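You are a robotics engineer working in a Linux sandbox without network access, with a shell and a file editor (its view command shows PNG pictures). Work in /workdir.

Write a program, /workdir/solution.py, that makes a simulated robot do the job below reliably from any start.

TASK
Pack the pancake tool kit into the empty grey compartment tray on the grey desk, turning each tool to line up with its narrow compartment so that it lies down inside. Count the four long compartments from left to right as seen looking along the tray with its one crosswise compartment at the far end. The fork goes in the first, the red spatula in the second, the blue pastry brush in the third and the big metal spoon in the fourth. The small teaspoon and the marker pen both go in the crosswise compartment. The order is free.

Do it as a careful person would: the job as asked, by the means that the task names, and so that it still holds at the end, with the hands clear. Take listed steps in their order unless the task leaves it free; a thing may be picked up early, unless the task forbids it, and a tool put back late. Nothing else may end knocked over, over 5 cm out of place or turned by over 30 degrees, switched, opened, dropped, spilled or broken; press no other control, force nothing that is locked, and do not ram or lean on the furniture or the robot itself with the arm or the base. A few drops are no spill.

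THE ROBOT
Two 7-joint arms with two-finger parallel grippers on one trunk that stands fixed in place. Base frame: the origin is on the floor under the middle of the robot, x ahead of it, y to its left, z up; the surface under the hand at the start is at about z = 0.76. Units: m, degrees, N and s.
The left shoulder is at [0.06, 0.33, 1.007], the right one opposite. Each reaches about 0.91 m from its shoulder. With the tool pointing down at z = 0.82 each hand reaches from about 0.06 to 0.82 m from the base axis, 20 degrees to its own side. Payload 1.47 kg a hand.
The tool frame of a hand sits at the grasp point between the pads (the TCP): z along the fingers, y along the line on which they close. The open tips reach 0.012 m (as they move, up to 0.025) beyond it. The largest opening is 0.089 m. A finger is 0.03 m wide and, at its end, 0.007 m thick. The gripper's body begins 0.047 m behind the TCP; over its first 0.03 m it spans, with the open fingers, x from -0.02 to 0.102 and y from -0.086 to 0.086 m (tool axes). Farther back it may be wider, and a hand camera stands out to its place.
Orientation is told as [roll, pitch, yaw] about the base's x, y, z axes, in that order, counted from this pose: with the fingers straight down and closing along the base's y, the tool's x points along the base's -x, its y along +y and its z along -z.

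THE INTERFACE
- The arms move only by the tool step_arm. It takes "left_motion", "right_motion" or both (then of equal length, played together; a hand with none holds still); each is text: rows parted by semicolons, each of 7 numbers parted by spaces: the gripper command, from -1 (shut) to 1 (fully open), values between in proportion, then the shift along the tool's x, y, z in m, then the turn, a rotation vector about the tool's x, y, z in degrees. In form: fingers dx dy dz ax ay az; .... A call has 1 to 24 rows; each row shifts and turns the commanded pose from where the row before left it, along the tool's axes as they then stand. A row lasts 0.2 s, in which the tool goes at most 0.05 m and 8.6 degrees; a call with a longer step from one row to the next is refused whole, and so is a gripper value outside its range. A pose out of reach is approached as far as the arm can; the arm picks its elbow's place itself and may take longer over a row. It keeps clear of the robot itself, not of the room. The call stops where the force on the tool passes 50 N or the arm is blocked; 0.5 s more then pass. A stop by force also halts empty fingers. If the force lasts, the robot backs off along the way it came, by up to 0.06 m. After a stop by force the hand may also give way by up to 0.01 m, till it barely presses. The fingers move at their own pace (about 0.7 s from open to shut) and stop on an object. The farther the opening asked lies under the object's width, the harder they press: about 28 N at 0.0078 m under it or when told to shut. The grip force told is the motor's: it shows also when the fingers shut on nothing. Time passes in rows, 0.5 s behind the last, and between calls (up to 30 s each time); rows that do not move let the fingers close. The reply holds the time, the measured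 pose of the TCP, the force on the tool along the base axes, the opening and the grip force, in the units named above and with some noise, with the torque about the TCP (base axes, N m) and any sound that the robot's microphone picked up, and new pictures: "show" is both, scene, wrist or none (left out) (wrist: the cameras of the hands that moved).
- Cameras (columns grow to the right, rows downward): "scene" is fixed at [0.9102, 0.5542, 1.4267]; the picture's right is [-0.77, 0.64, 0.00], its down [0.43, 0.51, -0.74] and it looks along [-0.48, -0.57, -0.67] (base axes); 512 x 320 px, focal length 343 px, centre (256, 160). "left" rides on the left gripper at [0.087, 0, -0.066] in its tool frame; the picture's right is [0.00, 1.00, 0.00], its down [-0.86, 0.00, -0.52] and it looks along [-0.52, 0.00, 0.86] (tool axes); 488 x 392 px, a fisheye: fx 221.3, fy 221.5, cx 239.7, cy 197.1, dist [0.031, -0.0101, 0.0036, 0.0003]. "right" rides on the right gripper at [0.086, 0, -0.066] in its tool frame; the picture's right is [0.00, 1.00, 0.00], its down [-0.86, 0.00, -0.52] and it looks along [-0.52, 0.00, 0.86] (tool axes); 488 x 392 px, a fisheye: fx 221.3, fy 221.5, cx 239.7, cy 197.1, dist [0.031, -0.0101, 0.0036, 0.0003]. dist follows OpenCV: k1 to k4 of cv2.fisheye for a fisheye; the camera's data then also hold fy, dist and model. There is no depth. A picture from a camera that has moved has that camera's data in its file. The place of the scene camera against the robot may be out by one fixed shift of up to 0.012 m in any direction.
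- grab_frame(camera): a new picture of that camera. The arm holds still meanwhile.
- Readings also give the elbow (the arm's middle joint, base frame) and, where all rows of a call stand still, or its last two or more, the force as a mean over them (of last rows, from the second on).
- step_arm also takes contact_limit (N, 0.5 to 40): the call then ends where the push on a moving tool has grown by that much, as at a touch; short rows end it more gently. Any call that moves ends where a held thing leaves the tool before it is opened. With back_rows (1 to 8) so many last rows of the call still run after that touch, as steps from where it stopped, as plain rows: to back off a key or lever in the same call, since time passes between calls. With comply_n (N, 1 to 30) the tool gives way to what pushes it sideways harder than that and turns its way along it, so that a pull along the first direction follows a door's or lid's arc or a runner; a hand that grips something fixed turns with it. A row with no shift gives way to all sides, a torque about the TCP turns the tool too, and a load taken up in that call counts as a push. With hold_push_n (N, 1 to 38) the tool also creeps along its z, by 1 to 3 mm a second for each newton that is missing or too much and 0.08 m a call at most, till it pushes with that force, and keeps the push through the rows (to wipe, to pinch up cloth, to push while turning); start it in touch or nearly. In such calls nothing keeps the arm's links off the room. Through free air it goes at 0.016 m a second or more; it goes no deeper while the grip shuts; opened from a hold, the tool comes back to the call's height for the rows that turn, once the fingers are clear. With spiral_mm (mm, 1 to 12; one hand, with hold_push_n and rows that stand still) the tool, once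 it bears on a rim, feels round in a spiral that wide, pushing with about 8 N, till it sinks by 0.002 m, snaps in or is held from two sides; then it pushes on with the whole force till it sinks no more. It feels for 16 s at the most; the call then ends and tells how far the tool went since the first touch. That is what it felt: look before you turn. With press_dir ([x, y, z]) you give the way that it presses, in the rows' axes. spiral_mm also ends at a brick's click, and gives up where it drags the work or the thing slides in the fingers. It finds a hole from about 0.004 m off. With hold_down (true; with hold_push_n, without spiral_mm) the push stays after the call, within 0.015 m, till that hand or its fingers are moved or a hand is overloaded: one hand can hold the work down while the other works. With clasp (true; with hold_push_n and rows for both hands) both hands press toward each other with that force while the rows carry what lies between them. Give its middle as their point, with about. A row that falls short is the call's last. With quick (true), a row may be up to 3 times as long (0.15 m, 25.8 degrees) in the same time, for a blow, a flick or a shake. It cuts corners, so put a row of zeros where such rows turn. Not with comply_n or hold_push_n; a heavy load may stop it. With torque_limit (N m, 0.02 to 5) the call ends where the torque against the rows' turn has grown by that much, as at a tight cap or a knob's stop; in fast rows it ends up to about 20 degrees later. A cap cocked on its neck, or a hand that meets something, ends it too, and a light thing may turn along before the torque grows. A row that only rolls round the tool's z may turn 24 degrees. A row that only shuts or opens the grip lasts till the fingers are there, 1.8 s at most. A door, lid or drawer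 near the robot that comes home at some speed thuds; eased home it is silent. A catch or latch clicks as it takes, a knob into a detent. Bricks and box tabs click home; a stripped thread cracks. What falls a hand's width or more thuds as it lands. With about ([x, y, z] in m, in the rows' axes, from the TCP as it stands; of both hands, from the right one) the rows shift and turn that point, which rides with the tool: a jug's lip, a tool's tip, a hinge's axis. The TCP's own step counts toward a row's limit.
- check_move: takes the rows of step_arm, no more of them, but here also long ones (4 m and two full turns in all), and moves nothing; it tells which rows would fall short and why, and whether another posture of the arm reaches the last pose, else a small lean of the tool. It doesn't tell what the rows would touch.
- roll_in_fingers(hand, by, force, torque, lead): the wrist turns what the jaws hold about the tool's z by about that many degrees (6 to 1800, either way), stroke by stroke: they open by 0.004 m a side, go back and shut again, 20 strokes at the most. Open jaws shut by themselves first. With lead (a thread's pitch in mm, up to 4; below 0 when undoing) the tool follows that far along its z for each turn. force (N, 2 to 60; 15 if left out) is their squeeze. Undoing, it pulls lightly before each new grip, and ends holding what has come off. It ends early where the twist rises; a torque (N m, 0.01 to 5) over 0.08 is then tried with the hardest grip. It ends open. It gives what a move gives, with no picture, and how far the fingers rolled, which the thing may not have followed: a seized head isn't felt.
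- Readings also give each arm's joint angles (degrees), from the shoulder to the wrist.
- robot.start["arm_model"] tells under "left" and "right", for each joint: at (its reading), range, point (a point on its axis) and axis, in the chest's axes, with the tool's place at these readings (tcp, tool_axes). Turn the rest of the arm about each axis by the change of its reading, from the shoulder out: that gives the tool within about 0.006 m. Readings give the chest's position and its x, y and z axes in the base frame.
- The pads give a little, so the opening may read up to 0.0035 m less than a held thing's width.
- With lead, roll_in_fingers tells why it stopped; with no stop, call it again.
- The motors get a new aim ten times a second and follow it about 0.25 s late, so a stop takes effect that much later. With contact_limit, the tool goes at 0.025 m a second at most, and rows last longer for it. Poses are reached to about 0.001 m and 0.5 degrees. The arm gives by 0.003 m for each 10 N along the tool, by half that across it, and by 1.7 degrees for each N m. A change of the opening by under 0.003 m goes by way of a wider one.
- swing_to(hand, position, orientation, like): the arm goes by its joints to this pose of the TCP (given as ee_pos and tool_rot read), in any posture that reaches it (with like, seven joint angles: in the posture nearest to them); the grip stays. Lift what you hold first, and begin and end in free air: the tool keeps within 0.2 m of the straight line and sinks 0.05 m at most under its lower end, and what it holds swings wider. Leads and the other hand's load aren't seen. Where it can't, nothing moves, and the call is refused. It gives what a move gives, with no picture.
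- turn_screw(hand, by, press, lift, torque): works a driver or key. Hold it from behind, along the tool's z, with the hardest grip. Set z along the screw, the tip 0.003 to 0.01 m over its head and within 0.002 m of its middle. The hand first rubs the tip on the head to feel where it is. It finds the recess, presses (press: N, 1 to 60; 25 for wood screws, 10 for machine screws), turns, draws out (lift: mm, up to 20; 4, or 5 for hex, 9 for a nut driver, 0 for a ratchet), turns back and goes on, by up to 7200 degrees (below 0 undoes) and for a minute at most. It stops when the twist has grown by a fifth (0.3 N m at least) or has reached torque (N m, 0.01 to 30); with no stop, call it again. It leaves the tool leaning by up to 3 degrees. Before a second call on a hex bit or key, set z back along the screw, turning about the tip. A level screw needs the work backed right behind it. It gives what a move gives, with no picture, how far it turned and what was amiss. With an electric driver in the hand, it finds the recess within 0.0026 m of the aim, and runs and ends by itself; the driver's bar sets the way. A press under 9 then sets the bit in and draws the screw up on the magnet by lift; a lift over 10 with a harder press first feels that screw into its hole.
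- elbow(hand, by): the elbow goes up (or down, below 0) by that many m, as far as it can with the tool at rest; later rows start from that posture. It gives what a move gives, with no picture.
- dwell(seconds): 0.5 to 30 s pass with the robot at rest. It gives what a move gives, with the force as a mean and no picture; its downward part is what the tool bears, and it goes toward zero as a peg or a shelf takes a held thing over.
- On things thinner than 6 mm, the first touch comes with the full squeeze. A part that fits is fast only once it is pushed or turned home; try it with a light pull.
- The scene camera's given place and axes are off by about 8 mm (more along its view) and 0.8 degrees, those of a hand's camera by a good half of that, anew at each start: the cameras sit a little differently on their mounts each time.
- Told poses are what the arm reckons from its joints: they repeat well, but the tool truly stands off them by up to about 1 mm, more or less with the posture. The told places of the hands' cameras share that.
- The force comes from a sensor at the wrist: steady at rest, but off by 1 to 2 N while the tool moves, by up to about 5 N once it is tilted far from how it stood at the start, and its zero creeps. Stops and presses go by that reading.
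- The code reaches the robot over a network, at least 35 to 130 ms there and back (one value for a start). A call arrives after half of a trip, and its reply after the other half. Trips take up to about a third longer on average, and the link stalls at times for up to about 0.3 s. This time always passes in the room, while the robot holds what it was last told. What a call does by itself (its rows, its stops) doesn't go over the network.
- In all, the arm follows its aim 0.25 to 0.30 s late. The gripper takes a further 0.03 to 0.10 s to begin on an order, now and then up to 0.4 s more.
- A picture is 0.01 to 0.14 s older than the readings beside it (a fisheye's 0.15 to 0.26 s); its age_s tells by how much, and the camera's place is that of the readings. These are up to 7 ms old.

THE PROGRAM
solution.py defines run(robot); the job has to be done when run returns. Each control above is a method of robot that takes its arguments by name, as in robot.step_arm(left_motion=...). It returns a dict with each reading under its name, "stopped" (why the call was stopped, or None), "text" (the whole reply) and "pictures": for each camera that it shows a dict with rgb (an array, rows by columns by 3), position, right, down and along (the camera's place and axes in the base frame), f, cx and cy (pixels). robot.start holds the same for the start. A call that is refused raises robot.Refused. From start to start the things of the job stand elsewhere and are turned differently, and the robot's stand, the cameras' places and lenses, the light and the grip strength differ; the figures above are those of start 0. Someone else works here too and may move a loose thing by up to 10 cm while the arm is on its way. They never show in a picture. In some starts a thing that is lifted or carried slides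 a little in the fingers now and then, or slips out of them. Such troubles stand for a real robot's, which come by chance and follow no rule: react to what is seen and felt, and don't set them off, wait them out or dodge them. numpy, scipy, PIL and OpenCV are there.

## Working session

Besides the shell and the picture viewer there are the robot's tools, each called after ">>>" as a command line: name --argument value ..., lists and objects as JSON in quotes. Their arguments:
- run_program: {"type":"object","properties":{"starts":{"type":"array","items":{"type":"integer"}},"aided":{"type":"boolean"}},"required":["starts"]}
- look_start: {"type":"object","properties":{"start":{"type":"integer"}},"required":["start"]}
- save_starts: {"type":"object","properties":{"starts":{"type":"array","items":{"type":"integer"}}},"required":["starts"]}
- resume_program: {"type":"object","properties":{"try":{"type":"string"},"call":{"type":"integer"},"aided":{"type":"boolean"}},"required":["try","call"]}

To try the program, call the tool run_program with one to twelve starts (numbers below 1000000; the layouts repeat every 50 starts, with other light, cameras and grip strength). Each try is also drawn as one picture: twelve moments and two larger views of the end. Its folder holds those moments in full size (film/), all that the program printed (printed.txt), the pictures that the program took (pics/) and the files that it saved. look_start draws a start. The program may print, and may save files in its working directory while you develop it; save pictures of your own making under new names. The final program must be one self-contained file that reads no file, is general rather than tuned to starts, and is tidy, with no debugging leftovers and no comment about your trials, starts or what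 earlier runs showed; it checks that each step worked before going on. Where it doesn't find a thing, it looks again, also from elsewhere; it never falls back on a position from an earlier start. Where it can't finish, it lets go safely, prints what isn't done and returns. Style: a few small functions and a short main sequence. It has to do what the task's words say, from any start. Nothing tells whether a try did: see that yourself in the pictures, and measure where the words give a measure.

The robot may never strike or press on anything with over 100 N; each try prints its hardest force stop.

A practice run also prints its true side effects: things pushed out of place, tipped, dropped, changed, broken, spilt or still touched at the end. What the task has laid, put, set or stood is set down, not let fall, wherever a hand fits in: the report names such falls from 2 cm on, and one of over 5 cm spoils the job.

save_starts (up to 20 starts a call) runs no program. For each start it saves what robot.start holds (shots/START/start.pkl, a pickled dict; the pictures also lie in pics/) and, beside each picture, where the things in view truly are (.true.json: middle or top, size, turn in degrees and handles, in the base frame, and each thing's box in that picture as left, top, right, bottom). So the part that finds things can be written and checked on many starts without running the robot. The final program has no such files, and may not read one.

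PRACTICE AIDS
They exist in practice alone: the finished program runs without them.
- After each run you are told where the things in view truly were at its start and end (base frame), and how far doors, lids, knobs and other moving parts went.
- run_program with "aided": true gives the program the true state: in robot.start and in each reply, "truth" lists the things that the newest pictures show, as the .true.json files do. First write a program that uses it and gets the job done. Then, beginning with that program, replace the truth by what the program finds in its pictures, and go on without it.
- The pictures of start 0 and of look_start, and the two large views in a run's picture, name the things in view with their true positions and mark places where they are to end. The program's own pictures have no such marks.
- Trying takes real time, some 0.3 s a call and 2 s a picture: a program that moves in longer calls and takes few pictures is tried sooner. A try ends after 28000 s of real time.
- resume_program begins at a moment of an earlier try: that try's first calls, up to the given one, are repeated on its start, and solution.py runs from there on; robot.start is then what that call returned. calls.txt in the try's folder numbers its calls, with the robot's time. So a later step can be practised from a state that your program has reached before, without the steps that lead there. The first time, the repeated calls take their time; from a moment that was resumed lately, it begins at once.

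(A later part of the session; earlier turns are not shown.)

```bash
cd /workdir/dev; cat p2_vision.py
```

```text
# ------------------------------------------------------------------ pictures

MIDDLE = np.s_[20:260, 100:390]


def blur(image, sigma):
    return cv2.GaussianBlur(np.float32(image), (0, 0), sigma)


def typical(image):
    return np.median(image[MIDDLE], axis=(0, 1))


def lookup(image, pixels):
    """The image's values at an array of (column, row); zero outside it."""
    places = np.float32(pixels).reshape(len(pixels), -1, 2)
    return cv2.remap(image, places, None, cv2.INTER_LINEAR).reshape(pixels.shape[:-1] + image.shape[2:])


def texture_maps(rgb, pixels_per_m):
    """Edges, as vectors up to 1 long at twice their normal's angle, and the spots where they criss-cross."""
    level = np.log(blur(rgb, 0.7) + 0.4 * typical(rgb))
    down, right = np.gradient(level - blur(level, 3), axis=(0, 1))
    edges = np.dstack([(right ** 2 - down ** 2).mean(2), 2 * (right * down).mean(2)])
    strength = np.linalg.norm(edges, axis=2)
    spot = 2 * MM * pixels_per_m
    jumble = np.sqrt(np.maximum(blur(strength, spot) - 1.05 * np.linalg.norm(blur(edges, spot), axis=2), 0))
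    grain = typical(jumble)
    edges /= (0.5 * strength + blur(strength, 1.5) + 4 * typical(strength))[..., None]
    return np.float32(edges), ramp(jumble, 0.003 + 1.6 * grain, 0.02 + 3 * grain)


def colour_maps(rgb, pixels_per_m):
    """How much each pixel looks like each colour, from 0 to 1, plus its log brightness and its edge."""
    grey = cv2.cvtColor(rgb, cv2.COLOR_RGB2GRAY)
    level = np.log(blur(grey, 0.6) + 8)
    fine, broad = (level - np.log(cv2.medianBlur(grey, int(span * pixels_per_m) | 1) + np.float32(8))
                   for span in (0.014, 0.07))
    channels = np.log(blur(rgb, 0.7) + 8)
    tint = channels[..., ::2] - channels[..., 1:2]
    cast = np.median(tint[MIDDLE][abs(tint[MIDDLE]).max(2) < 0.35], axis=0)
    red, blue = np.moveaxis(tint - cast, 2, 0)
    neutral = 1 - cv2.dilate(ramp(np.hypot(red, blue), 0.2, 0.35), np.ones((7, 7)))
    grain = typical(abs(fine))
    metal = ramp(np.maximum(fine, -0.6 * fine), 0.015 + 2.5 * grain, 0.08 + 4 * grain)
    edges, sparkle = texture_maps(rgb, pixels_per_m)
    near_sparkle = ramp(blur(sparkle * neutral, 8 * MM * pixels_per_m), 0.02, 0.15)
    return {"red": ramp(red + 0.3 * blue, 0.3, 0.5),
            "wood": ramp(-blue, 0.1, 0.3) * ramp(red, 0, 0.1) * ramp(red, 0.65, 0.5),
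            "blue": ramp(blue - red, 0.25, 0.5),
            "white": ramp(broad, 0.1, 0.35) * neutral,
            "black": ramp(-broad, 0.25, 0.55) * neutral,
            "metal": metal * neutral,
            "shine": (sparkle + metal * near_sparkle) / 2 * neutral,
            "line": ramp(fine, 0.015 + 2 * grain, 0.06 + 4 * grain) * neutral,
            "level": level, "edge": edges}


class View:
    """A picture from a hand's camera, whose place is corrected by the arm's mount error."""

    def __init__(self, picture, arm):
        self.picture, self.arm, self.position = picture, arm, np.array(picture["position"])
        self.axes = np.array([picture["right"], picture["down"], picture["along"]])
        rgb = np.ascontiguousarray(picture["rgb"], np.uint8)
        self.maps = colour_maps(rgb, picture["f"] / max(self.position[2] - DESK, 0.1))
        rows, columns = np.indices(rgb.shape[:2])
        self.clear = np.float32((np.hypot(columns - picture["cx"], rows - picture["cy"]) < 238) & (rows < 300))
        for side in (-1, 1):
            finger = [(x, side * (arm.read("width") / 2 + out), z) for x in (-0.02, 0.024)
                      for out, z in ((-0.008, 0.032), (0.018, 0.032), (-0.008, -0.05), (0.07, -0.04))]
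            self.blot(self.clear, apply(arm.pose, finger))
        for points in arm.load:
            self.blot(self.clear, apply(arm.pose, points))

    def pixels(self, points):
        """Where base-frame points show in the fisheye picture."""
        mount, lens = self.arm.mount, self.picture
        rays = ((points - self.position) @ self.axes.T - mount[:3]) @ cv2.Rodrigues(mount[3:])[0]
        aside = np.hypot(rays[..., 0], rays[..., 1]) + 1e-9
        angle = np.arctan2(aside, rays[..., 2])
        scale = angle * np.polyval([*lens["dist"][::-1], 1], angle ** 2) / aside
        return rays[..., :2] * scale[..., None] * (lens["f"], lens["fy"]) + (lens["cx"], lens["cy"])

    def blot(self, image, points):
        """Clear the part of a map that the points' hull covers."""
        cv2.fillConvexPoly(image, cv2.convexHull(np.int32(np.round(self.pixels(points)))), 0)

    def sees(self, points, tray=None):
        """How well points show: worse at a slant, not at all behind the hand or in line with a wall."""
        rays = self.position - points
        steepness = rays[..., 2] / np.linalg.norm(rays, axis=-1)
        weight = lookup(self.clear, self.pixels(points)) * ramp(steepness, 0.5, 0.85)
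        if tray is None:
            return weight
        points, rays = within(tray, points), rays @ tray[:3, :3]
        crossed = zone(points + rays * (DIVIDER + MM - points[..., 2:]) / rays[..., 2:])
        return weight * (crossed != WALL) * ((crossed == zone(points)) | (points[..., 2] > DIVIDER))


def plan_view(views, colours, height, tray=None):
    """The views merged into top-down colour maps of the level plane at that height."""
    cameras = np.array([view.position for view in views])
    span = np.minimum(1.2 * (cameras[:, 2:] - DESK), 0.3)
    low, high = (cameras[:, :2] - span).min(0), (cameras[:, :2] + span).max(0)
    x, y = np.mgrid[low[0]:high[0]:CELL / 2, low[1]:high[1]:CELL / 2]
    grid = np.dstack([x, y, np.full(x.shape, height)])
    maps, total = dict.fromkeys(colours, 0), 0.1
    for view in views:
        pixels, weight = view.pixels(grid), view.sees(grid, tray)
        total = total + weight
        maps = {colour: maps[colour] + weight * lookup(view.maps[colour], pixels) for colour in maps}
    return grid[::2, ::2], {colour: cv2.pyrDown(np.float32(maps[colour] / total)) for colour in maps}


def scan(parts, grid, maps, step):
    """Slide and turn a template over a plan view; gives the poses where it matches, best first."""
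    reach = int(max(np.hypot(*part.around.T[:2]).max() for part in parts) / CELL) + 2
    best, best_yaw = np.zeros((2, *grid.shape[:2]))
    for yaw in range(0, 360, step):
        score = 1
        for part in parts:
            kernel = np.zeros((2 * reach + 1, 2 * reach + 1), np.float32)
            for points, sign in ((part.inside, 1), (part.around, -1)):
                cells = np.round(apply(frame(yaw=yaw), points).T[:2] / CELL).astype(int) + reach
                np.add.at(kernel, tuple(cells), sign / len(points))
            match = cv2.filter2D(maps[part.colour], -1, kernel, borderType=cv2.BORDER_CONSTANT)
            score = score * np.sqrt(np.maximum(match, 0))
        best_yaw[score > best] = yaw
        best = np.maximum(best, score)
    peaks = (best == ndimage.maximum_filter(best, 11)) & (best > max(0.2 * best.max(), 0.02))
    return [frame(grid[peaks][k], best_yaw[peaks][k]) for k in np.argsort(-best[peaks])[:6]]


# ---------------------------------------------------------- finding the tray

def wall_marks(view, tray, reach):
    """Find the bright wall tops within reach of where they are expected.

    Gives for each wall point whether it is in view, whether it was found, its
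    pixel, and the direction across the wall in the picture.
    """
    along = WALLS.across[:, [1, 0, 2]]
    offsets = np.arange(-reach - 8 * MM, reach + 8 * MM, 0.25 * MM)
    cuts = WALLS.points[:, None] + offsets[:, None] * WALLS.across[:, None]
    profile = np.mean([lookup(view.maps["level"], view.pixels(apply(tray, cuts + shift * along[:, None])))
                       for shift in np.linspace(-3, 3, 5) * MM], axis=0)
    soft = [ndimage.gaussian_filter1d(profile, sigma) for sigma in (4, 8, 14)]
    ridge = np.where(WALLS.half > 2 * MM, soft[1] - soft[2], soft[0] - soft[1]) * (abs(offsets) < reach)
    offset = offsets[ridge.argmax(1)]
    marks = WALLS.points + offset[:, None] * WALLS.across
    pixels = view.pixels(apply(tray, marks))
    normals = (view.pixels(apply(tray, marks + MM * along)) - pixels)[:, ::-1] * (1, -1)
    visible = view.sees(apply(tray, marks)) > 0.1
    visible &= WALLS.across @ (visible @ WALLS.across) >= 25
    found = visible & (ridge.max(1) > 0.008) & (abs(offset) < reach - 0.5 * MM)
    return visible, found, pixels, normals / np.linalg.norm(normals, axis=1)[:, None]


def fit_tray(views, tray, reaches, calibrate):
    """Refine the tray's pose, and if asked the camera's mount; None if walls in view are missing."""
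    arm, mount = views[0].arm, views[0].arm.mount

    def errors(change):
        arm.mount = change[3:] if calibrate else mount
        walls = apply(tray @ frame((*change[:2], 0), np.degrees(change[2])), WALLS.points)
        misses = [((view.pixels(walls) - pixels) * normals).sum(1)[found]
                  for view, (_, found, pixels, normals) in zip(views, marks)]
        return np.concatenate([*misses, 1500 * change[:2], 200 * change[2:3], 30 * change[3:]])

    for reach in reaches:
        marks = [wall_marks(view, tray, reach * MM) for view in views]
        guess = np.r_[0, 0, 0, arm.mount] if calibrate else np.zeros(3)
        change = optimize.least_squares(errors, guess, loss="soft_l1", f_scale=0.3).x
        tray = tray @ frame((*change[:2], 0), np.degrees(change[2]))
    visible, found = (np.sum([mark[k] for mark in marks], axis=0) @ WALLS.across for k in (0, 1))
    fits = (found >= 0.55 * visible - 15).all()
    fit_tray.last = found[:2], visible[:2]  #DEV
    arm.mount = change[3:] if fits and calibrate else mount
    return tray if fits else None


def tray_stays(views, tray):
    """Whether what the views show of the tray, if anything, is where this pose has it."""
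    seen = fit_tray(views, tray, (4, 2), calibrate=False)
    return seen is not None and apart(seen, tray) < 4 * MM


def crosswise_wall(views, tray):
    """How much speaks for the wall of the crosswise compartment being where this pose has it."""
    marks = [wall_marks(view, tray, 2 * MM) for view in views]
    return sum((2 * found - visible)[WALLS.points[:, 1] == 0.105].sum() for visible, found, _, _ in marks)


def find_tray(views):
    """The tray's pose, or None; its walls, seen from several sides, also calibrate the camera's mount."""
    parts = []
    for way in (0, 1):
        points, across = (rows[WALLS.across[:, way] > 0] for rows in WALLS[:2])
        parts.append(Part("line", np.vstack([points + k * MM * across for k in range(-4, 5)]),
                          np.vstack([points + k * MM * across for k in (-22, -18, -14, 14, 18, 22)])))
    for guess in scan(parts, *plan_view(views, ["line"], DESK + DIVIDER), 3)[:3]:
        tray = fit_tray(views, raised(guess, -DIVIDER), (14, 7, 3, 2), calibrate=True)
        if tray is not None:
            tray = max(tray, tray @ frame(yaw=180), key=partial(crosswise_wall, views))
            return fit_tray(views, tray, (3, 2), calibrate=True)
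    return None


# --------------------------------------------------------- finding the tools

Sighting = namedtuple("Sighting", "pose score")
SURE = 1                                     # the score of a tool just handled or seen from close by


def likeness(tool, pose, changes, views, tray):
    """How well the tool's colours and outline match the views, for each of many small nudges of its pose."""
    nearby = np.array([pose] + [nudged(pose, change) for change in np.eye(6)])
    blend = np.float32(np.c_[1 - changes.sum(1), changes])

    def mean(colour, points, if_hidden=0.0):
        places = np.array([apply(near, points) for near in nearby])
        total = seen = 0
        for view in views:
            pixels, weight = np.float32(view.pixels(places)), np.float32(view.sees(places[0], tray))
            values = lookup(view.maps[colour], np.tensordot(blend, pixels, 1))
            if colour == "edge":
                run = np.gradient(pixels[0], axis=-2)
                turned = values.view(np.complex64)[..., 0] * np.exp(2j * np.arctan2(run[..., 0], run[..., 1]))
                values = turned.real - 0.3 * abs(turned.imag)
            total, seen = total + np.tensordot(values, weight, weight.ndim), seen + weight.sum()
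        hidden = max(0.4 * weight.size - seen, 0)
        return (total + if_hidden * hidden) / (seen + hidden)

    cues = [mean(part.colour, part.inside) - mean(part.colour, part.around, 0.25) for part in tool.parts]
    cues += [mean("edge", stretch) for stretch in (*tool.handle, *np.split(tool.head, 3, axis=1))]
    likeness.last = np.array(cues)[:, 0]  #DEV
    positive = np.logaddexp(0, 30 * np.array(cues, float)) / 30
    return np.exp(np.average(np.log(positive), axis=0, weights=(1, 3, 1, 1, 2, 2, 2) if tool.metal else (3, 3, 1, 1, 1, 1, 1)))


def fit_tool(tool, pose, views, tray, spread):
    """Search ever closer around a pose, with nudges of about spread at first; gives (score, pose)."""
    scatter = np.diag(np.square(spread))
    for count, hopeless in ((600, 0.09), (300, 0.13), (300, 0.16), (200, 0), (200, 0), (200, 0)):
        changes = np.vstack([np.zeros(6), RANDOM.multivariate_normal(np.zeros(6), scatter, count)])
        scores = likeness(tool, pose, changes, views, tray)
        best = changes[np.argsort(-scores)[:15]]
        pose, scatter = nudged(pose, best[0]), 0.2 * scatter + np.cov(best.T)
        if scores.max() < hopeless:
            break
    return scores.max(), pose


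def rests(tool, guess, views, tray):
    """The ways in which a tool seen at a guess may lie, as (pose, is flat): flat, or propped up."""
    camera = np.mean([view.position for view in views], axis=0)
    if len(views) > 2:
        camera = guess[:3, 3] + (0, 0, 1)
    rays = apply(guess, [(-tool.end, 0, 0), (tool.end, 0, 0)]) - camera
    inside = zone(within(tray, apply(guess, tool.edge))) != OUTSIDE
    propped = [(0.05, 0.05), (0, 0.05), (0.05, 0), (0, 0.085), (0.085, 0)] if inside.any() else [(0.01, 0.01)]
    for heights in [(FLOOR * (inside.mean() > 0.5),) * 2] + propped:
        tail, head = camera + rays * ((DESK + 8 * MM + np.array(heights) - camera[2]) / rays[:, 2])[:, None]
        slope = np.degrees(np.arcsin((tail - head)[2] / (2 * tool.end)))
        yield frame((tail + head) / 2 - (0, 0, 8 * MM), bearing(head - tail), pitch=slope), heights not in propped


def plausibility(tool, pose, tray):
    """1, or less if a tool at this pose would float or cut through a wall or the floor."""
    points = within(tray, apply(pose, tool.edge * (0.97, 0.5, 1)))
    zones, heights = zone(points), points[:, 2]
    cuts = len(set(zones[heights < DIVIDER - 0.012]) - {WALL}) > 1 or heights.min() < -8 * MM
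    ends = within(tray, apply(pose, tool.edge))
    borne = heights.max() < 0.045 or spatial.distance.cdist(ends, WALL_EDGES).min() < 0.02
    return 1 if borne and not cuts else 0.65


def prior(tool, pose, known):
    """How much it speaks for a pose that the tool was last seen there, or elsewhere."""
    if tool not in known:
        return 1
    return 1.25 if np.linalg.norm((known[tool].pose - pose)[:2, 3]) < 0.025 else 0.85


def candidates(tools, views, tray, known):
    """Fitted (merit, tool, pose); lying flat and where the tool is expected add to the merit."""
    colours = {part.colour for tool in tools for part in tool.parts}
    for height, count in ((0, 4), (DIVIDER, 2)):
        plan = plan_view(views, colours, DESK + height + 8 * MM, tray)
        for tool in tools:
            for guess in scan(tool.parts, *plan, 6)[:count]:
                for rest, flat in rests(tool, guess, views, tray):
                    spread = (4, 2.5, 0, 2.5, 0, 0) if flat else (6, 2.5, 5, 2.5, 0, 4)
                    score, pose = fit_tool(tool, rest, views, tray, spread)
                    find_tools.last.append((score, pose, tool, likeness.last, flat))  #DEV
                    if score > tool.least:
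                        credit = 1.15 if flat else 1
                        yield score * credit * prior(tool, pose, known) * plausibility(tool, pose, tray), tool, pose


def find_tools(views, tray, known):
    """Sightings of the tools that the views show; what one tool explains is blotted out."""
    found = {}
    find_tools.last = []  #DEV
    for metal in (False, True):
        group = [tool for tool in TOOLS if tool.metal == metal]
        for _, tool, pose in sorted(candidates(group, views, tray, known), key=lambda fit: -fit[0]):
            if tool in found or sum(view.sees(apply(pose, tool.edge), tray).mean() for view in views) < 0.7:
                continue
            score = likeness(tool, pose, np.zeros((1, 6)), views, tray)[0] * plausibility(tool, pose, tray)
            if score > tool.least:
                found[tool] = Sighting(pose, score)
                for view, part, colour in itertools.product(views, tool.parts, ("metal", "shine")):
                    view.blot(view.maps[colour], apply(pose, part.inside * (1.05, 1.3, 1)))
    return found
```

```bash
cd /workdir/dev; cat p3_motion.py p4_plan.py
```

```text
# -------------------------------------------------------------------- moving

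class Setback(Exception):
    """A step did not work; the job looks again and retries."""


class Impasse(Setback):
    """A setback after which the job goes on with the other tools first."""


def hand_pose(xyz, yaw, roll=0.0, pitch=0.0):
    """A hand turned by yaw and then leant about the base's axes, so that yaw does not move the wrist."""
    return frame(xyz, yaw, roll, pitch, "zxy") @ DOWN


def coordinates(pose):
    """A hand's pose as x, y, z, yaw, roll, pitch."""
    return np.r_[pose[:3, 3], Rotation.from_matrix((pose @ DOWN)[:3, :3]).as_euler("zxy", degrees=True)]


class Arm:
    def __init__(self, robot, side):
        self.robot, self.side, self.reply = robot, side, robot.start
        self.sign = 1 if side == "left" else -1
        self.shoulder = np.add(robot.start["chest position"], robot.start["arm_model"][side]["point"][0])
        self.mount = np.zeros(6)             # the camera's shift and turn from its told place
        self.opening = OPEN                  # the opening last asked for
        self.load = []                       # points on each part of the held tool, in the tool frame

    def read(self, name):
        return np.array(self.reply[f"{self.side}_{name}"])

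    @property
    def pose(self):
        pose = frame(self.read("ee_pos"))
        pose[:3, :3] = Rotation.from_euler("xyz", self.read("tool_rot"), degrees=True).as_matrix()
        return pose @ DOWN

    @property
    def holds(self):
        return self.read("width") > self.opening + 1.5 * MM

    def check_hold(self):
        if not self.holds:
            raise Setback("it slipped out of the fingers")

    def twist(self, pose):
        """Roughly the angle of the last joint with the hand at a pose."""
        return self.sign * (coordinates(pose)[3] - bearing(pose[:3, 3] - self.shoulder)) % 360 - 180

    def stretch(self, pose):
        """The least distance from the shoulder to the wrist with the hand at a pose."""
        x, y, z = within(pose, self.shoulder)
        return np.hypot(np.hypot(x, y) - 0.076, z + 0.247)

    def strain(self, pose):
        """How awkward a pose is for the arm; infinite beyond its reach or the wrist's turn."""
        stretch = self.stretch(pose)
        twist = abs(self.twist(pose)) if stretch < 0.641 else 180
        if twist > 145:
            return np.inf
        return 10 * stretch + 600 * max(stretch - 0.63, 0) + 0.3 * max(twist - 100, 0)

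    def handiest(self, poses):
        """The one of the hand's poses that keeps the wrist nearest to the middle of its turn."""
        return min(poses, key=lambda pose: abs(self.twist(pose) - 0.3 * self.twist(self.pose)))

    def above(self, pose, height=TRAVEL):
        """The pose raised till the finger tips are that high and a held tool clears the tray even if it droops."""
        tips = apply(pose, (0, 0, TIP))
        lift = max(DESK + height - tips[2], 0)
        for points in self.load:
            points = apply(pose, points)
            lowest = points[:, 2] - np.linalg.norm(points - tips, axis=1) * np.sin(np.radians(DROOP))
            lift = max(lift, DESK + RIM + 0.012 - lowest.min())
        return raised(pose, lift)

    def play(self, rows, **options):
        """Run rows of shifts and turns; tells why they stopped early, if they did."""
        for first in range(0, len(rows), 24):
            text = "; ".join(" ".join(f"{value:.5f}" for value in (2 * self.opening / OPEN - 1, *row))
                             for row in rows[first:first + 24])
            self.reply = self.robot.step_arm(**{f"{self.side}_motion": text}, **options)
            if self.reply["stopped"]:
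                return self.reply["stopped"]
        return None

    def move(self, *poses, step=0.04, **options):
        """Go through the poses in straight lines, never turning the wrist past its end, and settle."""
        last, rows = self.pose, []
        start, twist = coordinates(last), self.read("joint angles")[6]
        for pose in poses:
            way = coordinates(pose) - start
            swing = bearing(pose[:3, 3] - self.shoulder) - bearing(start[:3] - self.shoulder)
            turn = swing + self.sign * (self.twist(pose) - twist)
            if np.hypot(*way[:2]) < 0.06 and pose[:3, 0] @ last[:3, 0] > 0.99:
                turn = 0
            way[3] += 360 * round((turn - way[3]) / 360)
            count = 1 + int(max(np.linalg.norm(way[:3]) / step, abs(way[3:]).sum() / 8))
            for point in np.linspace(start, start + way, count + 1)[1:]:
                here = hand_pose(point[:3], *point[3:])
                change = np.linalg.inv(last) @ here
                rows.append([*change[:3, 3], *Rotation.from_matrix(change[:3, :3]).as_rotvec(degrees=True)])
                last = here
            start, twist = start + way, twist + self.sign * (way[3] - swing)
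        return self.play(rows + [np.zeros(6)] * 2, **options)

    def travel(self, pose):
        """Rise, cross over and come down to a pose in free air."""
        for _ in range(2):
            stopped = self.move(self.above(self.pose), self.above(pose), pose)
            if stopped or apart(self.pose, pose) < 4 * MM:
                break
        if stopped or apart(self.pose, pose) > 0.02:
            raise Setback(stopped or f"the {self.side} hand fell short of its goal")

    def feel(self, pose, force=2.5):
        """Go slowly to a pose or till something is touched; tells how far short of it the hand is."""
        self.move(pose, step=5 * MM, contact_limit=force)
        return np.linalg.norm((self.pose - pose)[:3, 3])

    def set_opening(self, width):
        self.opening = min(width, OPEN)
        self.play([np.zeros(6)])

    def release(self):
        """Part the fingers a little and draw them straight out."""
        if self.holds:
            self.set_opening(self.read("width") + RELEASE + 2 * MM)
        self.load = []
        back = self.pose @ frame((0, 0, -0.02))
        self.move(back, self.above(back), step=0.02)

    def straighten(self):
        """Swing an elbow that has wandered sideways back on top, where the joints have most room."""
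        angles = self.read("joint angles")
        if abs(angles[2]) > 45:
            self.move(self.above(self.pose, 0.15))
            heading = -self.sign * bearing(self.read("ee_pos") - self.shoulder)
            self.reply = self.robot.swing_to(
                hand=self.side, position=self.read("ee_pos").tolist(), orientation=self.read("tool_rot").tolist(),
                like=[float(angle) for angle in (heading, 95 - 0.85 * angles[3], 0, angles[3], 0, 70, angles[6])])

    def park(self):
        pose = hand_pose((0.38, self.sign * 0.46, DESK + 0.25), self.sign * 200)
        if apart(self.pose, pose) > 0.02:
            self.straighten()
            self.travel(pose)

    def snap(self):
        return View(self.robot.grab_frame(camera=self.side)["pictures"][self.side], self)

    def viewpoint(self, camera, yaw):
        """The hand's pose that puts its camera at a place, or as near to that as the arm gets."""
        outward = (camera - self.shoulder) * (1, 1, 0)
        outward /= np.linalg.norm(outward)
        for short in np.arange(0, 0.6, 0.01):
            lean = min(250 * short, 25)
            pose = hand_pose(camera - max(short - 0.1, 0) * outward, yaw, lean * outward[1], -lean * outward[0])
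            if self.stretch(pose @ frame(-CAMERA)) < 0.63:
                break
        return pose @ frame(-CAMERA)

    def look(self, camera, *yaws):
        """Take a picture from a place, with the hand at the handiest of the yaws."""
        self.straighten()
        if not self.holds:
            self.opening = OPEN
        self.travel(self.handiest(self.viewpoint(camera, yaw) for yaw in yaws))
        return self.snap()


# ------------------------------------------------------------------ planning

Grip = namedtuple("Grip", "x turn pitch depth")
Pick = namedtuple("Pick", "cost arm grip opening hand in_hand firm")
Plan = namedtuple("Plan", "cost action pick place")
ROLLS = (0, -5, 5, -10, 10, -15, 15, -21, 21, -27, 27)
PITCHES = range(-36, 37, 6)
FIRM = 3.3 * MM                              # how far past a tool's middle the tips reach in a firm hold


def cheapest(plans):
    return min(plans, key=lambda plan: plan.cost, default=None)


def clearance(hand, opening, obstacles):
    """Roughly the least distance from the hand to obstacle points; below zero if they meet."""
    x, y, z = within(hand, obstacles).T
    back = TIP - z
    thickness = np.interp(back, (0.008, 0.01, 0.039, 0.053, 0.063), (0.007, 0.013, 0.013, 0.027, 0.05))
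    fingers = np.max([-back, abs(x) - 0.015, abs(y) - opening / 2 - thickness], axis=0)
    body = np.max([0.068 - back, abs(x - 0.038) - 0.066, abs(y) - 0.065], axis=0)
    housing = np.max([0.09 - back, abs(x - 0.025) - 0.085, abs(y) - 0.065], axis=0)
    return np.min([fingers, body, housing], initial=1)


def gripping(tool, pose, grip, roll):
    """The hand's pose on a tool, rolled by some degrees about the tool's axis."""
    return (pose @ frame((grip.x, 0, tool.height(grip.x)), grip.turn, roll, grip.pitch)
            @ DOWN @ frame((0, 0, grip.depth - TIP)))


def picks(tool, pose, arms, walls, others):
    """All the ways to get the fingers round a tool's handle, as deep as the floor allows."""
    floor = min(pose[2, 3], DESK + FLOOR) + 1 * MM
    for (rank, x), turn, pitch, roll in itertools.product(enumerate(tool.grips), (180, 0), PITCHES, ROLLS):
        level = gripping(tool, pose, Grip(x, turn, pitch, 0), roll)
        lean, height = abs(level[2, :3]), apply(level, (0, 0, TIP))[2] - floor
        for play in (8 * MM, 5 * MM, 3 * MM):
            opening = 2 * (tool.half([x - 0.015, x + 0.015]).max() + play)
            depth = min((height - lean[:2] @ (0.015, opening / 2 + 0.007)) / lean[2], 0.012)
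            overlap = depth + 0.009 * abs(np.sin(np.radians(pitch)))
            hand = level @ frame((0, 0, depth))
            room = clearance(hand, opening, walls) if overlap > -1.5 * MM else 0
            if room < 1 * MM:
                continue
            risks = (8 * MM - play, 5 * MM - room, 5 * MM - clearance(hand, opening, others), 5 * MM - overlap)
            cost = (3 * rank + 4 * (turn == 0) + 0.5 * abs(pitch) + 1.5 * abs(roll)
                    + np.maximum(risks, 0) @ (3000, 4000, 4000, 3000))
            for arm in arms:
                if arm.strain(hand) < np.inf:
                    yield Pick(cost + arm.strain(hand), arm, Grip(x, turn, pitch, depth), opening, hand,
                               in_hand=np.linalg.inv(hand) @ pose, firm=overlap > FIRM)


def berths(tool, tray, others):
    """Poses for a tool in its compartment, either way round, each with a cost for crowding."""
    for (rank, (along, across, turn)), flip in itertools.product(enumerate(tool.berths), (0, 180)):
        goal = nudged(compartment(tool.slot, tray), (along, across, 0, turn + flip))
        crowding = np.sum(tool.gap(within(goal, others)) < 1 * MM)
        bowl_inward = tool.metal and tool.slot is CROSSWISE and (along > 0) == (flip > 0)
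        yield 0.5 * rank + 15 * np.sqrt(crowding) + 40 * bowl_inward, goal


def lift_plan(tool, options, tray, others):
    """The cheapest firm pick together with a way to lay the tool in its compartment, or None."""
    goals, walls = list(berths(tool, tray, others)), apply(tray, WALL_FACES)
    best = Plan(np.inf, None, None, None)
    for pick in filter(lambda option: option.firm, options):
        parted = 2 * tool.half(pick.grip.x) + RELEASE
        for (penalty, goal), roll in itertools.product(goals, ROLLS[:7]):
            cost = pick.cost + penalty + 1.5 * abs(roll)
            if cost < best.cost:
                place = gripping(tool, goal, pick.grip, roll)
                cost += pick.arm.strain(place) + 0.01 * abs(pick.arm.twist(place) - pick.arm.twist(pick.hand))
                if cost < best.cost and clearance(place, parted, walls) > 0:
                    best = Plan(cost, "lift", pick, place)
    return best if best.pick else None


def slide_plan(tool, pose, options, obstacles):
    """A way to pinch a tool that is awkward to lift and slide it nearer and more in line with the arm."""
    plans, shifts = [], np.linspace(-0.06, 0.06, 7)
    for pick, x, y, turn in itertools.product(options[:8], shifts, shifts, range(-40, 41, 20)):
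        pivot = apply(pose, (pick.grip.x, 0, 0))
        moves = [frame(pivot + (part * x, part * y, 0), part * turn) @ frame(-pivot) for part in (0.3, 0.6, 1)]
        if np.hypot(x, y) > 0.01 and all(tool.gap(within(move @ pose, obstacles)).min() > 3 * MM
                                         and clearance(move @ pick.hand, pick.opening, obstacles) > 0
                                         and pick.arm.strain(move @ pick.hand) < np.inf for move in moves):
            goal = moves[-1] @ pose
            outward = (goal[:3, 3] - pick.arm.shoulder)[:2]
            room = min(tool.gap(within(goal, obstacles)).min(), 0.04)
            awkward = max(np.linalg.norm(outward) - 0.15 * abs(outward @ goal[:2, 0]), 0.55) - room
            plans.append(Plan(pick.cost + 500 * awkward + 50 * np.hypot(x, y), "slide", pick, moves[-1] @ pick.hand))
    return cheapest(plans)


def drag_plan(tool, pose, arms, walls):
    """A way to press the shut finger tips on a tool and draw it sideways, away from the walls."""
    plans = []
    for arm, x, turn, pitch, roll in itertools.product(arms, tool.grips, (180, 0), PITCHES[::2], ROLLS):
        grip = Grip(x, turn, pitch, 0)
        hand = gripping(tool, pose, grip, roll)
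        if arm.strain(hand) < np.inf and clearance(hand, 0, walls) > -2 * MM:
            pick = Pick(0, arm, grip, 0, hand, np.linalg.inv(hand) @ pose, False)
            for side in (-0.02, 0.02):
                halfway, place = (frame(part * side * pose[:3, 1]) @ hand for part in (0.5, 1))
                room = min(clearance(halfway, 0, walls), clearance(place, 0, walls), 0.02)
                plans.append(Plan(abs(roll) + abs(pitch) + arm.strain(place) - 2000 * room, "drag", pick, place))
    return cheapest(plans)
```

```bash
cd /workdir/dev; cat p5_job.py; cat devlog.py; cat t11.py; cat mock.py
```

```text
# ------------------------------------------------------------------- the job

SURVEY = [((0.30, 0.17, 0.34), 40), ((0.62, 0.00, 0.30), 90),       # left camera's place over
          ((0.80, 0.17, 0.34), 180), ((0.50, 0.27, 0.34), 270)]     # the desk, and the hand's yaw
ROUNDS = 5                                   # most times to go over all the tools
TRIES = 5                                    # most moves of one tool in a round


class Job:
    def __init__(self, robot):
        self.arms = [Arm(robot, "left"), Arm(robot, "right")]
        self.arm = self.arms[0]              # the arm at work; the other one is parked
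        self.setbacks = (Setback, robot.Refused)
        self.tray = None
        self.places = {}                     # the best sighting of each tool
        self.misses = 0                      # grasps that have failed in a row
        self.undone = dict.fromkeys(TOOLS, "the tray was not found")

    def use(self, arm):
        """Put an arm to work and the other one out of its way."""
        for other in self.arms:
            if other is not arm:
                other.park()
        self.arm = arm
        return arm

    def use_nearer(self, pose):
        """Use the arm that is nearer to a pose, unless the one at work reaches it about as well."""
        def effort(arm):
            return max(np.linalg.norm((pose[:3, 3] - arm.shoulder)[:2]), 0.6) - 0.05 * (arm is self.arm)
        return self.use(min(self.arms, key=effort))

    def note(self, found):
        """Keep the better sighting of each tool."""
        for tool, seen in found.items():
            if tool not in self.places or seen.score > self.places[tool].score:
                self.places[tool] = seen

    def note_tray(self, tray):
        """Take over the tray's new pose; what lay in it has moved along."""
        for tool, seen in self.places.items():
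            if zone(within(self.tray, seen.pose[:3, 3])) != OUTSIDE:
                self.places[tool] = seen._replace(pose=tray @ np.linalg.inv(self.tray) @ seen.pose)
        self.tray = tray

    def survey(self, arm):
        """Look over the tray and one side of the desk, each time from slightly different places."""
        level = DESK - 0.07 * self.use(arm).holds
        for _ in range(3):
            views = [arm.look((x, y * arm.sign, level + z) + RANDOM.uniform(-0.015, 0.015, 3), yaw * arm.sign)
                     for (x, y, z), yaw in SURVEY]
            tray = find_tray(views)
            if tray is not None:
                self.note_tray(tray)
                self.note(find_tools(views, tray, self.places))
                return
        raise Setback("the tray was not found")

    def sweep(self):
        """Look straight down into every compartment."""
        arm, views = self.use_nearer(self.tray), []
        for slot in SLOTS:
            middle = compartment(slot, self.tray)
            yaw = bearing(middle[:3, 0])
            views.append(arm.look(apply(middle, (0, 0, 0.3)), yaw, yaw + 180))
        self.note(find_tools(views, self.tray, self.places))

    def inspect(self, tool):
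        """Look closely at the place where a tool should be, from two sides; gives its pose or None."""
        guess = self.places[tool].pose
        arm, views = self.use_nearer(guess), []
        stance = arm.handiest(hand_pose(guess[:3, 3], bearing(guess[:3, 0]) + turn) for turn in (0, 180)) @ DOWN
        for aside in (-0.026, 0.026):
            camera = apply(stance, (0.04 - tool.end, aside, 0.2) + RANDOM.uniform(-0.005, 0.005, 3))
            views.append(arm.look(camera, bearing(stance[:3, 0])))
        if not tray_stays(views, self.tray):
            self.survey(arm)
        found = find_tools(views, self.tray, self.places)
        del self.places[tool]
        self.places = {**found, **self.places}
        if tool not in found or apart(found[tool].pose, guess) > 0.025:
            return None
        self.places[tool] = Sighting(found[tool].pose, SURE)
        return found[tool].pose

    def locate(self, tool):
        """The tool's pose, confirmed from close by; if it isn't where it was, search for it."""
        searches = [self.sweep] + [partial(self.survey, arm) for arm in self.arms]
        for _ in range(9):
            if tool in self.places:
                pose = self.inspect(tool)
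                if pose is not None:
                    return pose
            elif searches:
                searches.pop(0)()
        raise Impasse("it was not found")

    def others(self, tool):
        """Points on the other tools."""
        return np.reshape([apply(seen.pose, other.edge) for other, seen in self.places.items()
                           if other is not tool], (-1, 3))

    def plan(self, tool, pose):
        """How to bring the tool into its compartment, or failing that to a handier place."""
        for other, seen in self.places.items():
            points = within(compartment(tool.slot, self.tray), apply(seen.pose, other.edge))
            if other.slot != tool.slot and seen.score == SURE and (abs(points) < (0.12, 0.025, 1)).all(1).any():
                raise Impasse(f"the {other.name} is in its way")
        walls, others, plan = apply(self.tray, WALL_FACES), self.others(tool), None
        if self.misses < 2:
            options = sorted(picks(tool, pose, self.arms, walls, others), key=lambda pick: pick.cost)
            plan = (lift_plan(tool, options, self.tray, others)
                    or slide_plan(tool, pose, options, np.vstack([walls, others])))
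        if plan is None:
            plan, self.misses = drag_plan(tool, pose, self.arms, walls), 0
        if plan is None:
            raise Impasse("the fingers cannot get at it")
        return plan

    def approach(self, pick):
        arm = self.use(pick.arm)
        arm.straighten()
        arm.opening = pick.opening
        arm.travel(pick.hand @ frame((0, 0, -0.06)))

    def grasp(self, tool, pick):
        """Lower the fingers round the handle, close them and check by their opening that they hold it."""
        arm, width = self.arm, 2 * tool.half(pick.grip.x)
        self.misses += 1
        if arm.feel(pick.hand) > max(pick.grip.depth - 1 * MM, 4 * MM):
            raise Setback("the fingers met something on the way down")
        arm.set_opening(0 if pick.firm else max(width - 5 * MM, 0))
        if not arm.holds or abs(arm.read("width") - width) > 7 * MM:
            arm.set_opening(pick.opening)
            raise Setback("the fingers did not close on its handle")
        self.misses = 0
        arm.load = [apply(pick.in_hand, part.inside * (1.03, 1.3, 1)) for part in tool.parts]

    def carry(self, tool, plan):
        """Lift the tool, see that its compartment is still there, and lay it down inside."""
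        arm = self.arm
        arm.move(raised(arm.pose, 0.02), step=0.01)
        for _ in range(3):
            arm.check_hold()
            arm.travel(arm.above(plan.place))
            if tray_stays([arm.snap()], self.tray):
                return self.lay(plan.place)
            self.survey(arm)
            plan = lift_plan(tool, [plan.pick], self.tray, self.others(tool))
            if plan is None:
                break
        raise Setback("the tray is not where it was")

    def lay(self, place):
        """Lower the tool to the compartment's floor; if an end catches on a wall, try a little farther along."""
        arm = self.arm
        for along in (0, 4, -4, 9, -9):
            goal = raised(nudged(place, (along, 0, 0)), -1 * MM)
            if along:
                arm.travel(arm.above(goal))
            down = arm.feel(goal) < 7 * MM or arm.holds and arm.feel(goal) < 0.016
            arm.check_hold()
            if down:
                return
        raise Setback("it does not go down into its compartment")

    def slide(self, place):
        """Draw the pinched tool along the desk."""
        arm = self.arm
        arm.move(raised(arm.pose, 2 * MM), raised(place, 2 * MM), step=5 * MM, contact_limit=4)

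    def drag(self, start, end):
        """Set the finger tips lightly on the tool and draw it along."""
        arm = self.arm
        arm.feel(start)
        arm.feel(frame((end - start)[:3, 3]) @ raised(arm.pose, -1 * MM), force=6)

    def put_back(self, pick):
        """Lay a tool that is still in the hand down where it was taken from."""
        arm = self.arm
        with suppress(*self.setbacks):
            arm.travel(raised(pick.hand, 0.06))
        arm.feel(raised(arm.pose, (pick.hand - arm.pose)[2, 3]))

    def shift(self, tool, plan):
        """Move the tool as planned; whatever happens, the hand ends empty and clear."""
        pick = plan.pick
        self.approach(pick)
        try:
            if plan.action == "drag":
                return self.drag(pick.hand, plan.place)
            self.grasp(tool, pick)
            if plan.action == "slide":
                return self.slide(plan.place)
            return self.carry(tool, plan)
        except self.setbacks:
            if self.arm.holds:
                self.put_back(pick)
            raise
        finally:
            if self.arm.load:
                last = self.arm.pose @ pick.in_hand
                self.places[tool] = Sighting(frame((*last[:2, 3], DESK), bearing(last[:3, 0])), SURE)
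            self.arm.release()

    def pack(self, tool):
        """Move the tool till it is seen to lie in its compartment; tells if it lay there from the first."""
        for attempt in range(TRIES):
            try:
                pose = self.locate(tool)
                if is_packed(tool, pose, self.tray):
                    self.undone.pop(tool, None)
                    return attempt == 0
                self.undone[tool] = "it was not seen to lie in its compartment"
                self.shift(tool, self.plan(tool, pose))
            except self.setbacks as setback:
                print(f"{tool.name}: {setback}")
                self.undone[tool] = setback
                if isinstance(setback, Impasse):
                    break
        return False


def run(robot):
    job = Job(robot)
    for _ in range(ROUNDS):
        for arm in job.arms:
            with suppress(*job.setbacks):
                job.survey(arm)
        if job.tray is not None and all([job.pack(tool) for tool in TOOLS]):
            break
    with suppress(*job.setbacks):
        job.arm.park()
    for tool, reason in job.undone.items():
        print(f"Not done: the {tool.name} is not packed ({reason}).")


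# ======================================================================= dev: logging wrapper (truth for diagnostics only)
import pickle, time, traceback
KEY={'red spatula':'silicone spatula','pastry brush':'pastry brush','fork':'fork','big spoon':'spoon','teaspoon':'teaspoon','marker pen':'marker pen'}
DROP=0.0
def tpose(t): return frame((*t['centre'][:2],t['foot_top_z'][0]),t['yaw'])
def fmt(v): return ' '.join(f'{x:.0f}' for x in v)
class Log:
    def __init__(s,robot):
        s.r=robot; s.start=robot.start; s.Refused=robot.Refused; s.T={}; s.D=[]; s.tag=''; s.last=robot.start; s.held=None; s.f=open('dev.txt','w'); s.note(robot.start); s.n=0; s.job=None
    def say(s,*a): print(f"{s.last['time_s']:6.1f}",*a,file=s.f,flush=True)
    def note(s,r):
        for t in r.get('truth') or []:
            o=s.T.get(t['name'])
            if t['name']=='cutlery' or 'centre' not in t: continue
            if o and t['name']!=s.held and (np.linalg.norm(np.subtract(o['centre'],t['centre']))>.0025 or abs((o.get('yaw',0)-t.get('yaw',0)+180)%360-180)>2): s.say('   MOVED',s.tag,t['name'],o['centre'],o.get('yaw'),'->',t['centre'],t.get('yaw'))
            s.T[t['name']]=t
    def got(s,r):
        s.last=r; s.note(r)
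        if r['stopped']: s.say('   STOP',s.tag,r['stopped'][:90])
        ex=[l for l in r['text'].split('\n') if not l.startswith(('time_s','left_','right_','chest','stopped')) and 'joints allow' not in l]
        if ex: s.say('   TEXT',str(ex)[:200])
        return r
    def step_arm(s,**k): return s.got(s.r.step_arm(**k))
    def swing_to(s,**k):
        j=s.last[k['hand']+'_joint angles']; t=s.last['time_s']; r=s.got(s.r.swing_to(**k)); s.say('   swing',k['hand'],fmt(j),'->',fmt(r[k['hand']+'_joint angles']),round(r['time_s']-t,1)); return r
    def grab_frame(s,camera):
        r=s.r.grab_frame(camera=camera); s.note(r)
        s.D.append((camera,{k:v for k,v in s.last.items() if k not in('pictures','truth')},r['pictures'][camera],s.tag,dict(s.T),s.job.tray,s.n,dict((t.name,p.pose) for t,p in s.job.places.items()))); return r
    def err(s,name,p):
        t=s.T.get(name)
        if t is None or p is None: return 'None' if p is None else fmt(p[:3,3]*1000)+f' yaw {bearing(p[:3,0]):.0f} slope {np.degrees(np.arcsin(p[2,0])):.0f}'
        e=within(tpose(t),p[:3,3])*1000; y=(bearing(p[:3,0])-t['yaw']+180)%360-180
        return f"err {fmt(e)} yaw {y:.1f}"+(f" slope {np.degrees(np.arcsin(p[2,0])):.0f} tilt {t['tilt']} z {t['foot_top_z']}" if abs(p[2,0])>.01 or t['tilt']>3 else '')+(' BAD' if abs(e[0])>12 or abs(e[1])>5 or abs(y)>8 else '')
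_run=run
def run(robot):
    L=Log(robot); t0=time.time(); rnd=np.random.default_rng(int(abs(robot.start['pictures']['left']['rgb'].sum())))
    def wrap(name,before=None,after=None):
        f=getattr(Job,name)
        def g(self,*a):
            L.job=self; old=L.tag,L.n
            if before: before(self,*a)
            try: r=f(self,*a)
            except Exception as e:
                if not getattr(e,'said',0): L.say(' SETBACK',name,repr(e)[:160]); e.said=1
                raise
            finally: L.tag=old[0]
            if after: after(self,r,*a)
            return r
        setattr(Job,name,g)
    def tag(t): L.tag=t; L.n+=1
    def all_places(j): return ' | '.join(f'{t.name[:3]} {L.err(KEY[t.name],j.places[t].pose if t in j.places else None)}' for t in TOOLS)
    wrap('survey',lambda j,a:tag('survey'),lambda j,r,a:L.say('survey',a.side,'tray',L.err('cutlery tray',j.tray),'|',all_places(j)))
    wrap('sweep',lambda j:tag('sweep'),lambda j,r:L.say('sweep',all_places(j)))
    def insp(j,r,t):
        sure=r is not None; r=j.places[t].pose if t in j.places else None
        G=sorted(find_tools.last,key=lambda g:-g[0]); L.held=None
        L.say('inspect' if sure else 'UNSURE',f'#{len(L.D)-2}',t.name,j.arm.side[0],L.err(KEY[t.name],r),[round(float(g[0]),2) for g in G if g[1] is r],[(g[2].name[:3],round(float(g[0]),2)) for g in G if g[2] is not t and r is not None and g[2].metal==t.metal and np.linalg.norm((g[1]-r)[:3,3])<.04 or r is None and g[2] is t][:1],'PACKED' if r is not None and is_packed(t,r,j.tray) else '')
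    wrap('inspect',lambda j,t:tag('close '+KEY[t.name]),insp)
    wrap('plan',None,lambda j,p,t,pose:L.say('plan',t.name,p and f"{p.pick.arm.side} cost {p.cost:.0f} x {p.pick.grip.x} depth {p.pick.grip.depth*1000:.1f} open {p.pick.opening*1000:.0f} pick {fmt(coordinates(p.pick.hand)[3:])} place {fmt(coordinates(p.place)[3:])} {'' if p.action=='lift' else p.action.upper()+' '+fmt((p.place-p.pick.hand)[:2,3]*1000)}"))
    def held(j,r,t,p): L.held=KEY[t.name]; L.say('  grasped w',j.arm.read('width'))
    wrap('grasp',lambda j,t,p:tag('grasp '+KEY[t.name]),held)
    def carry(j,t,p):
        tag('hover '+KEY[t.name])
        if rnd.random()<DROP:
            a=j.arm; a.move(a.above(a.pose)); c0,c1=coordinates(a.pose),coordinates(a.above(p.place)); c1[3]=c0[3]+(c1[3]-c0[3]+180)%360-180; u=rnd.uniform(.1,1); c=c0+u*(c1-c0); ih=p.pick.in_hand
            a.move(hand_pose(c[:3],*c[3:])); a.set_opening(.03); a.set_opening(0); raise Setback(f'DEV DROP {u:.2f}')
    wrap('carry',carry,lambda j,r,t,p:L.say('  laid short',fmt((j.arm.pose-p.place)[:3,3]*1000),'walls',*fit_tray.last))
    try: _run(L)
    except Exception: L.say(traceback.format_exc()); print(traceback.format_exc()[-100:])
    finally:
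        pickle.dump(L.D,open('log.pkl','wb'))
        if L.T:
            tr=tpose(L.T['cutlery tray']); o=[]
            for t in TOOLS:
                q=L.T[KEY[t.name]]; e=within(compartment(t.slot,tr),q['centre'])
                if not(abs(e[1])<.034 and abs(e[0])<.14 and q['foot_top_z'][1]<DESK+.045): o.append(t.name)
            print('RESULT','OK' if not o else f'FAIL {o}'); L.say('RESULT','OK' if not o else f'FAIL {o}')
        L.say('pictures',len(L.D),'real',round(time.time()-t0),'cpu',round(time.process_time()))
from mock import *
import collections
M=Mock(0,0); J=Job(M); rnd=np.random.default_rng(int(sys.argv[1])); C=collections.Counter()
for k in range(int(sys.argv[2])):
    J.tray=tray=tpose(truth(rnd.integers(50))['tray']); tool=TOOLS[rnd.integers(6)]; kind=rnd.choice(['in','out','top'])
    while 1:
        if kind=='in': q=nudged(compartment(SLOTS[rnd.integers(5)],np.eye(4)),(rnd.uniform(-60,60)*(tool.end<.13),rnd.uniform(-28,28),0,rnd.uniform(-15,15)+180*rnd.integers(2)))
        else: q=frame((*rnd.uniform(-.24,.24,2),DIVIDER*(kind=='top')),rnd.uniform(0,360) if kind=='top' else rnd.uniform(-12,12)+90*rnd.integers(4))
        z=set(zone(apply(q,tool.edge))); d=tool.gap(within(q,WALL_EDGES)).min()
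        if kind=='in' and len(z)==1 and z!={OUTSIDE} or kind=='out' and z=={OUTSIDE} and d<.012 or kind=='top' and OUTSIDE not in z and len(z)>3: break
    J.places={}
    try: p=J.plan(tool,tray@q); r=p.action
    except Impasse: r='NONE'
    C[str(kind),SH[tool.name],r]+=1
for kind in ('in','out','top'): print(kind,{t:[C[kind,t,r] for r in ('lift','slide','drag','NONE')] for t in SH.values()})
from off import *
for p in ('p3_motion','p4_plan','p5_job'): exec(compile(open(f'/workdir/dev/{p}.py').read(),p,'exec'))
K2={'red spatula':'spatula','pastry brush':'brush','fork':'fork','big spoon':'spoon','teaspoon':'teaspoon','marker pen':'pen'}
class Mock:
    class Refused(Exception): pass
    def __init__(s,n,seed):
        s.start=start(n); s.r={**s.start,'stopped':None}; T=truth(n); s.tray=tpose(T['tray']); s.P={t:tpose(T[K2[t.name]]) for t in TOOLS}; s.held=None; s.rnd=np.random.default_rng(seed); s.calls=0; s.worst=0
    def step_arm(s,left_motion=None,right_motion=None,**k):
        side='left' if left_motion else 'right'; a=Arm(s,side); a.reply=r=dict(s.r); p=a.pose; r['stopped']=None; s.calls+=1
        for row in (left_motion or right_motion).split(';'):
            v=np.array(row.split(),float); assert abs(v[0])<=1 and np.linalg.norm(v[1:4])<=.05 and np.linalg.norm(v[4:])<=8.6,v
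            c=np.eye(4); c[:3,3]=v[1:4]; c[:3,:3]=Rotation.from_rotvec(v[4:],degrees=True).as_matrix(); p=p@c; w=(v[0]+1)/2*OPEN; s.worst=max(s.worst,a.stretch(p))
            if s.held:
                t,ih,wd=s.held; s.P[t]=p@ih
                slip=s.rnd.random()<.004
                if s.rnd.random()<.002 and p[2,3]>.86:
                    m=s.tray@frame((.02,.03,0),6)@np.linalg.inv(s.tray); s.P={u:m@q if u is not t and zone(within(s.tray,q[:3,3])) else q for u,q in s.P.items()}; s.tray=m@s.tray
                if w>wd or slip: q=s.P[t]; s.P[t]=frame((*q[:2,3],DESK+FLOOR*bool(zone(within(s.tray,q[:3,3])))),bearing(q[:3,0])); s.held=None
                if slip: r['stopped']='held thing left'; break
            else:
                for t,q in s.P.items():
                    l=within(q,apply(p,(0,0,TIP))); wd=2*t.half(l[0])
                    if abs(l[0])<t.end and np.hypot(*l[1:])<.014 and w<wd<r[side+'_width']: s.held=t,np.linalg.inv(p)@q,wd
        r[side+'_width']=s.held[2] if s.held else w; r[side+'_ee_pos']=p[:3,3]; r[side+'_tool_rot']=Rotation.from_matrix((p@DOWN)[:3,:3]).as_euler('xyz',degrees=True)
        r[side+'_joint angles']=[0,0,0,90,0,70,a.twist(p)]; s.r=r; return r
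    def swing_to(s,**k): return s.r
if __name__=='__main__':
  for n in map(int,sys.argv[1:]):
    M=Mock(n,n); Arm.snap=lambda s:None; find_tray=lambda v:M.tray; tray_stays=lambda v,t:apart(t,M.tray)<.004
    find_tools=lambda v,t,k:{u:Sighting(q,.5) for u,q in M.P.items() if M.rnd.random()<.9}
    run(M); print(n,M.calls,[is_packed(t,q,M.tray) for t,q in M.P.items()].count(True),round(M.worst,4))
```

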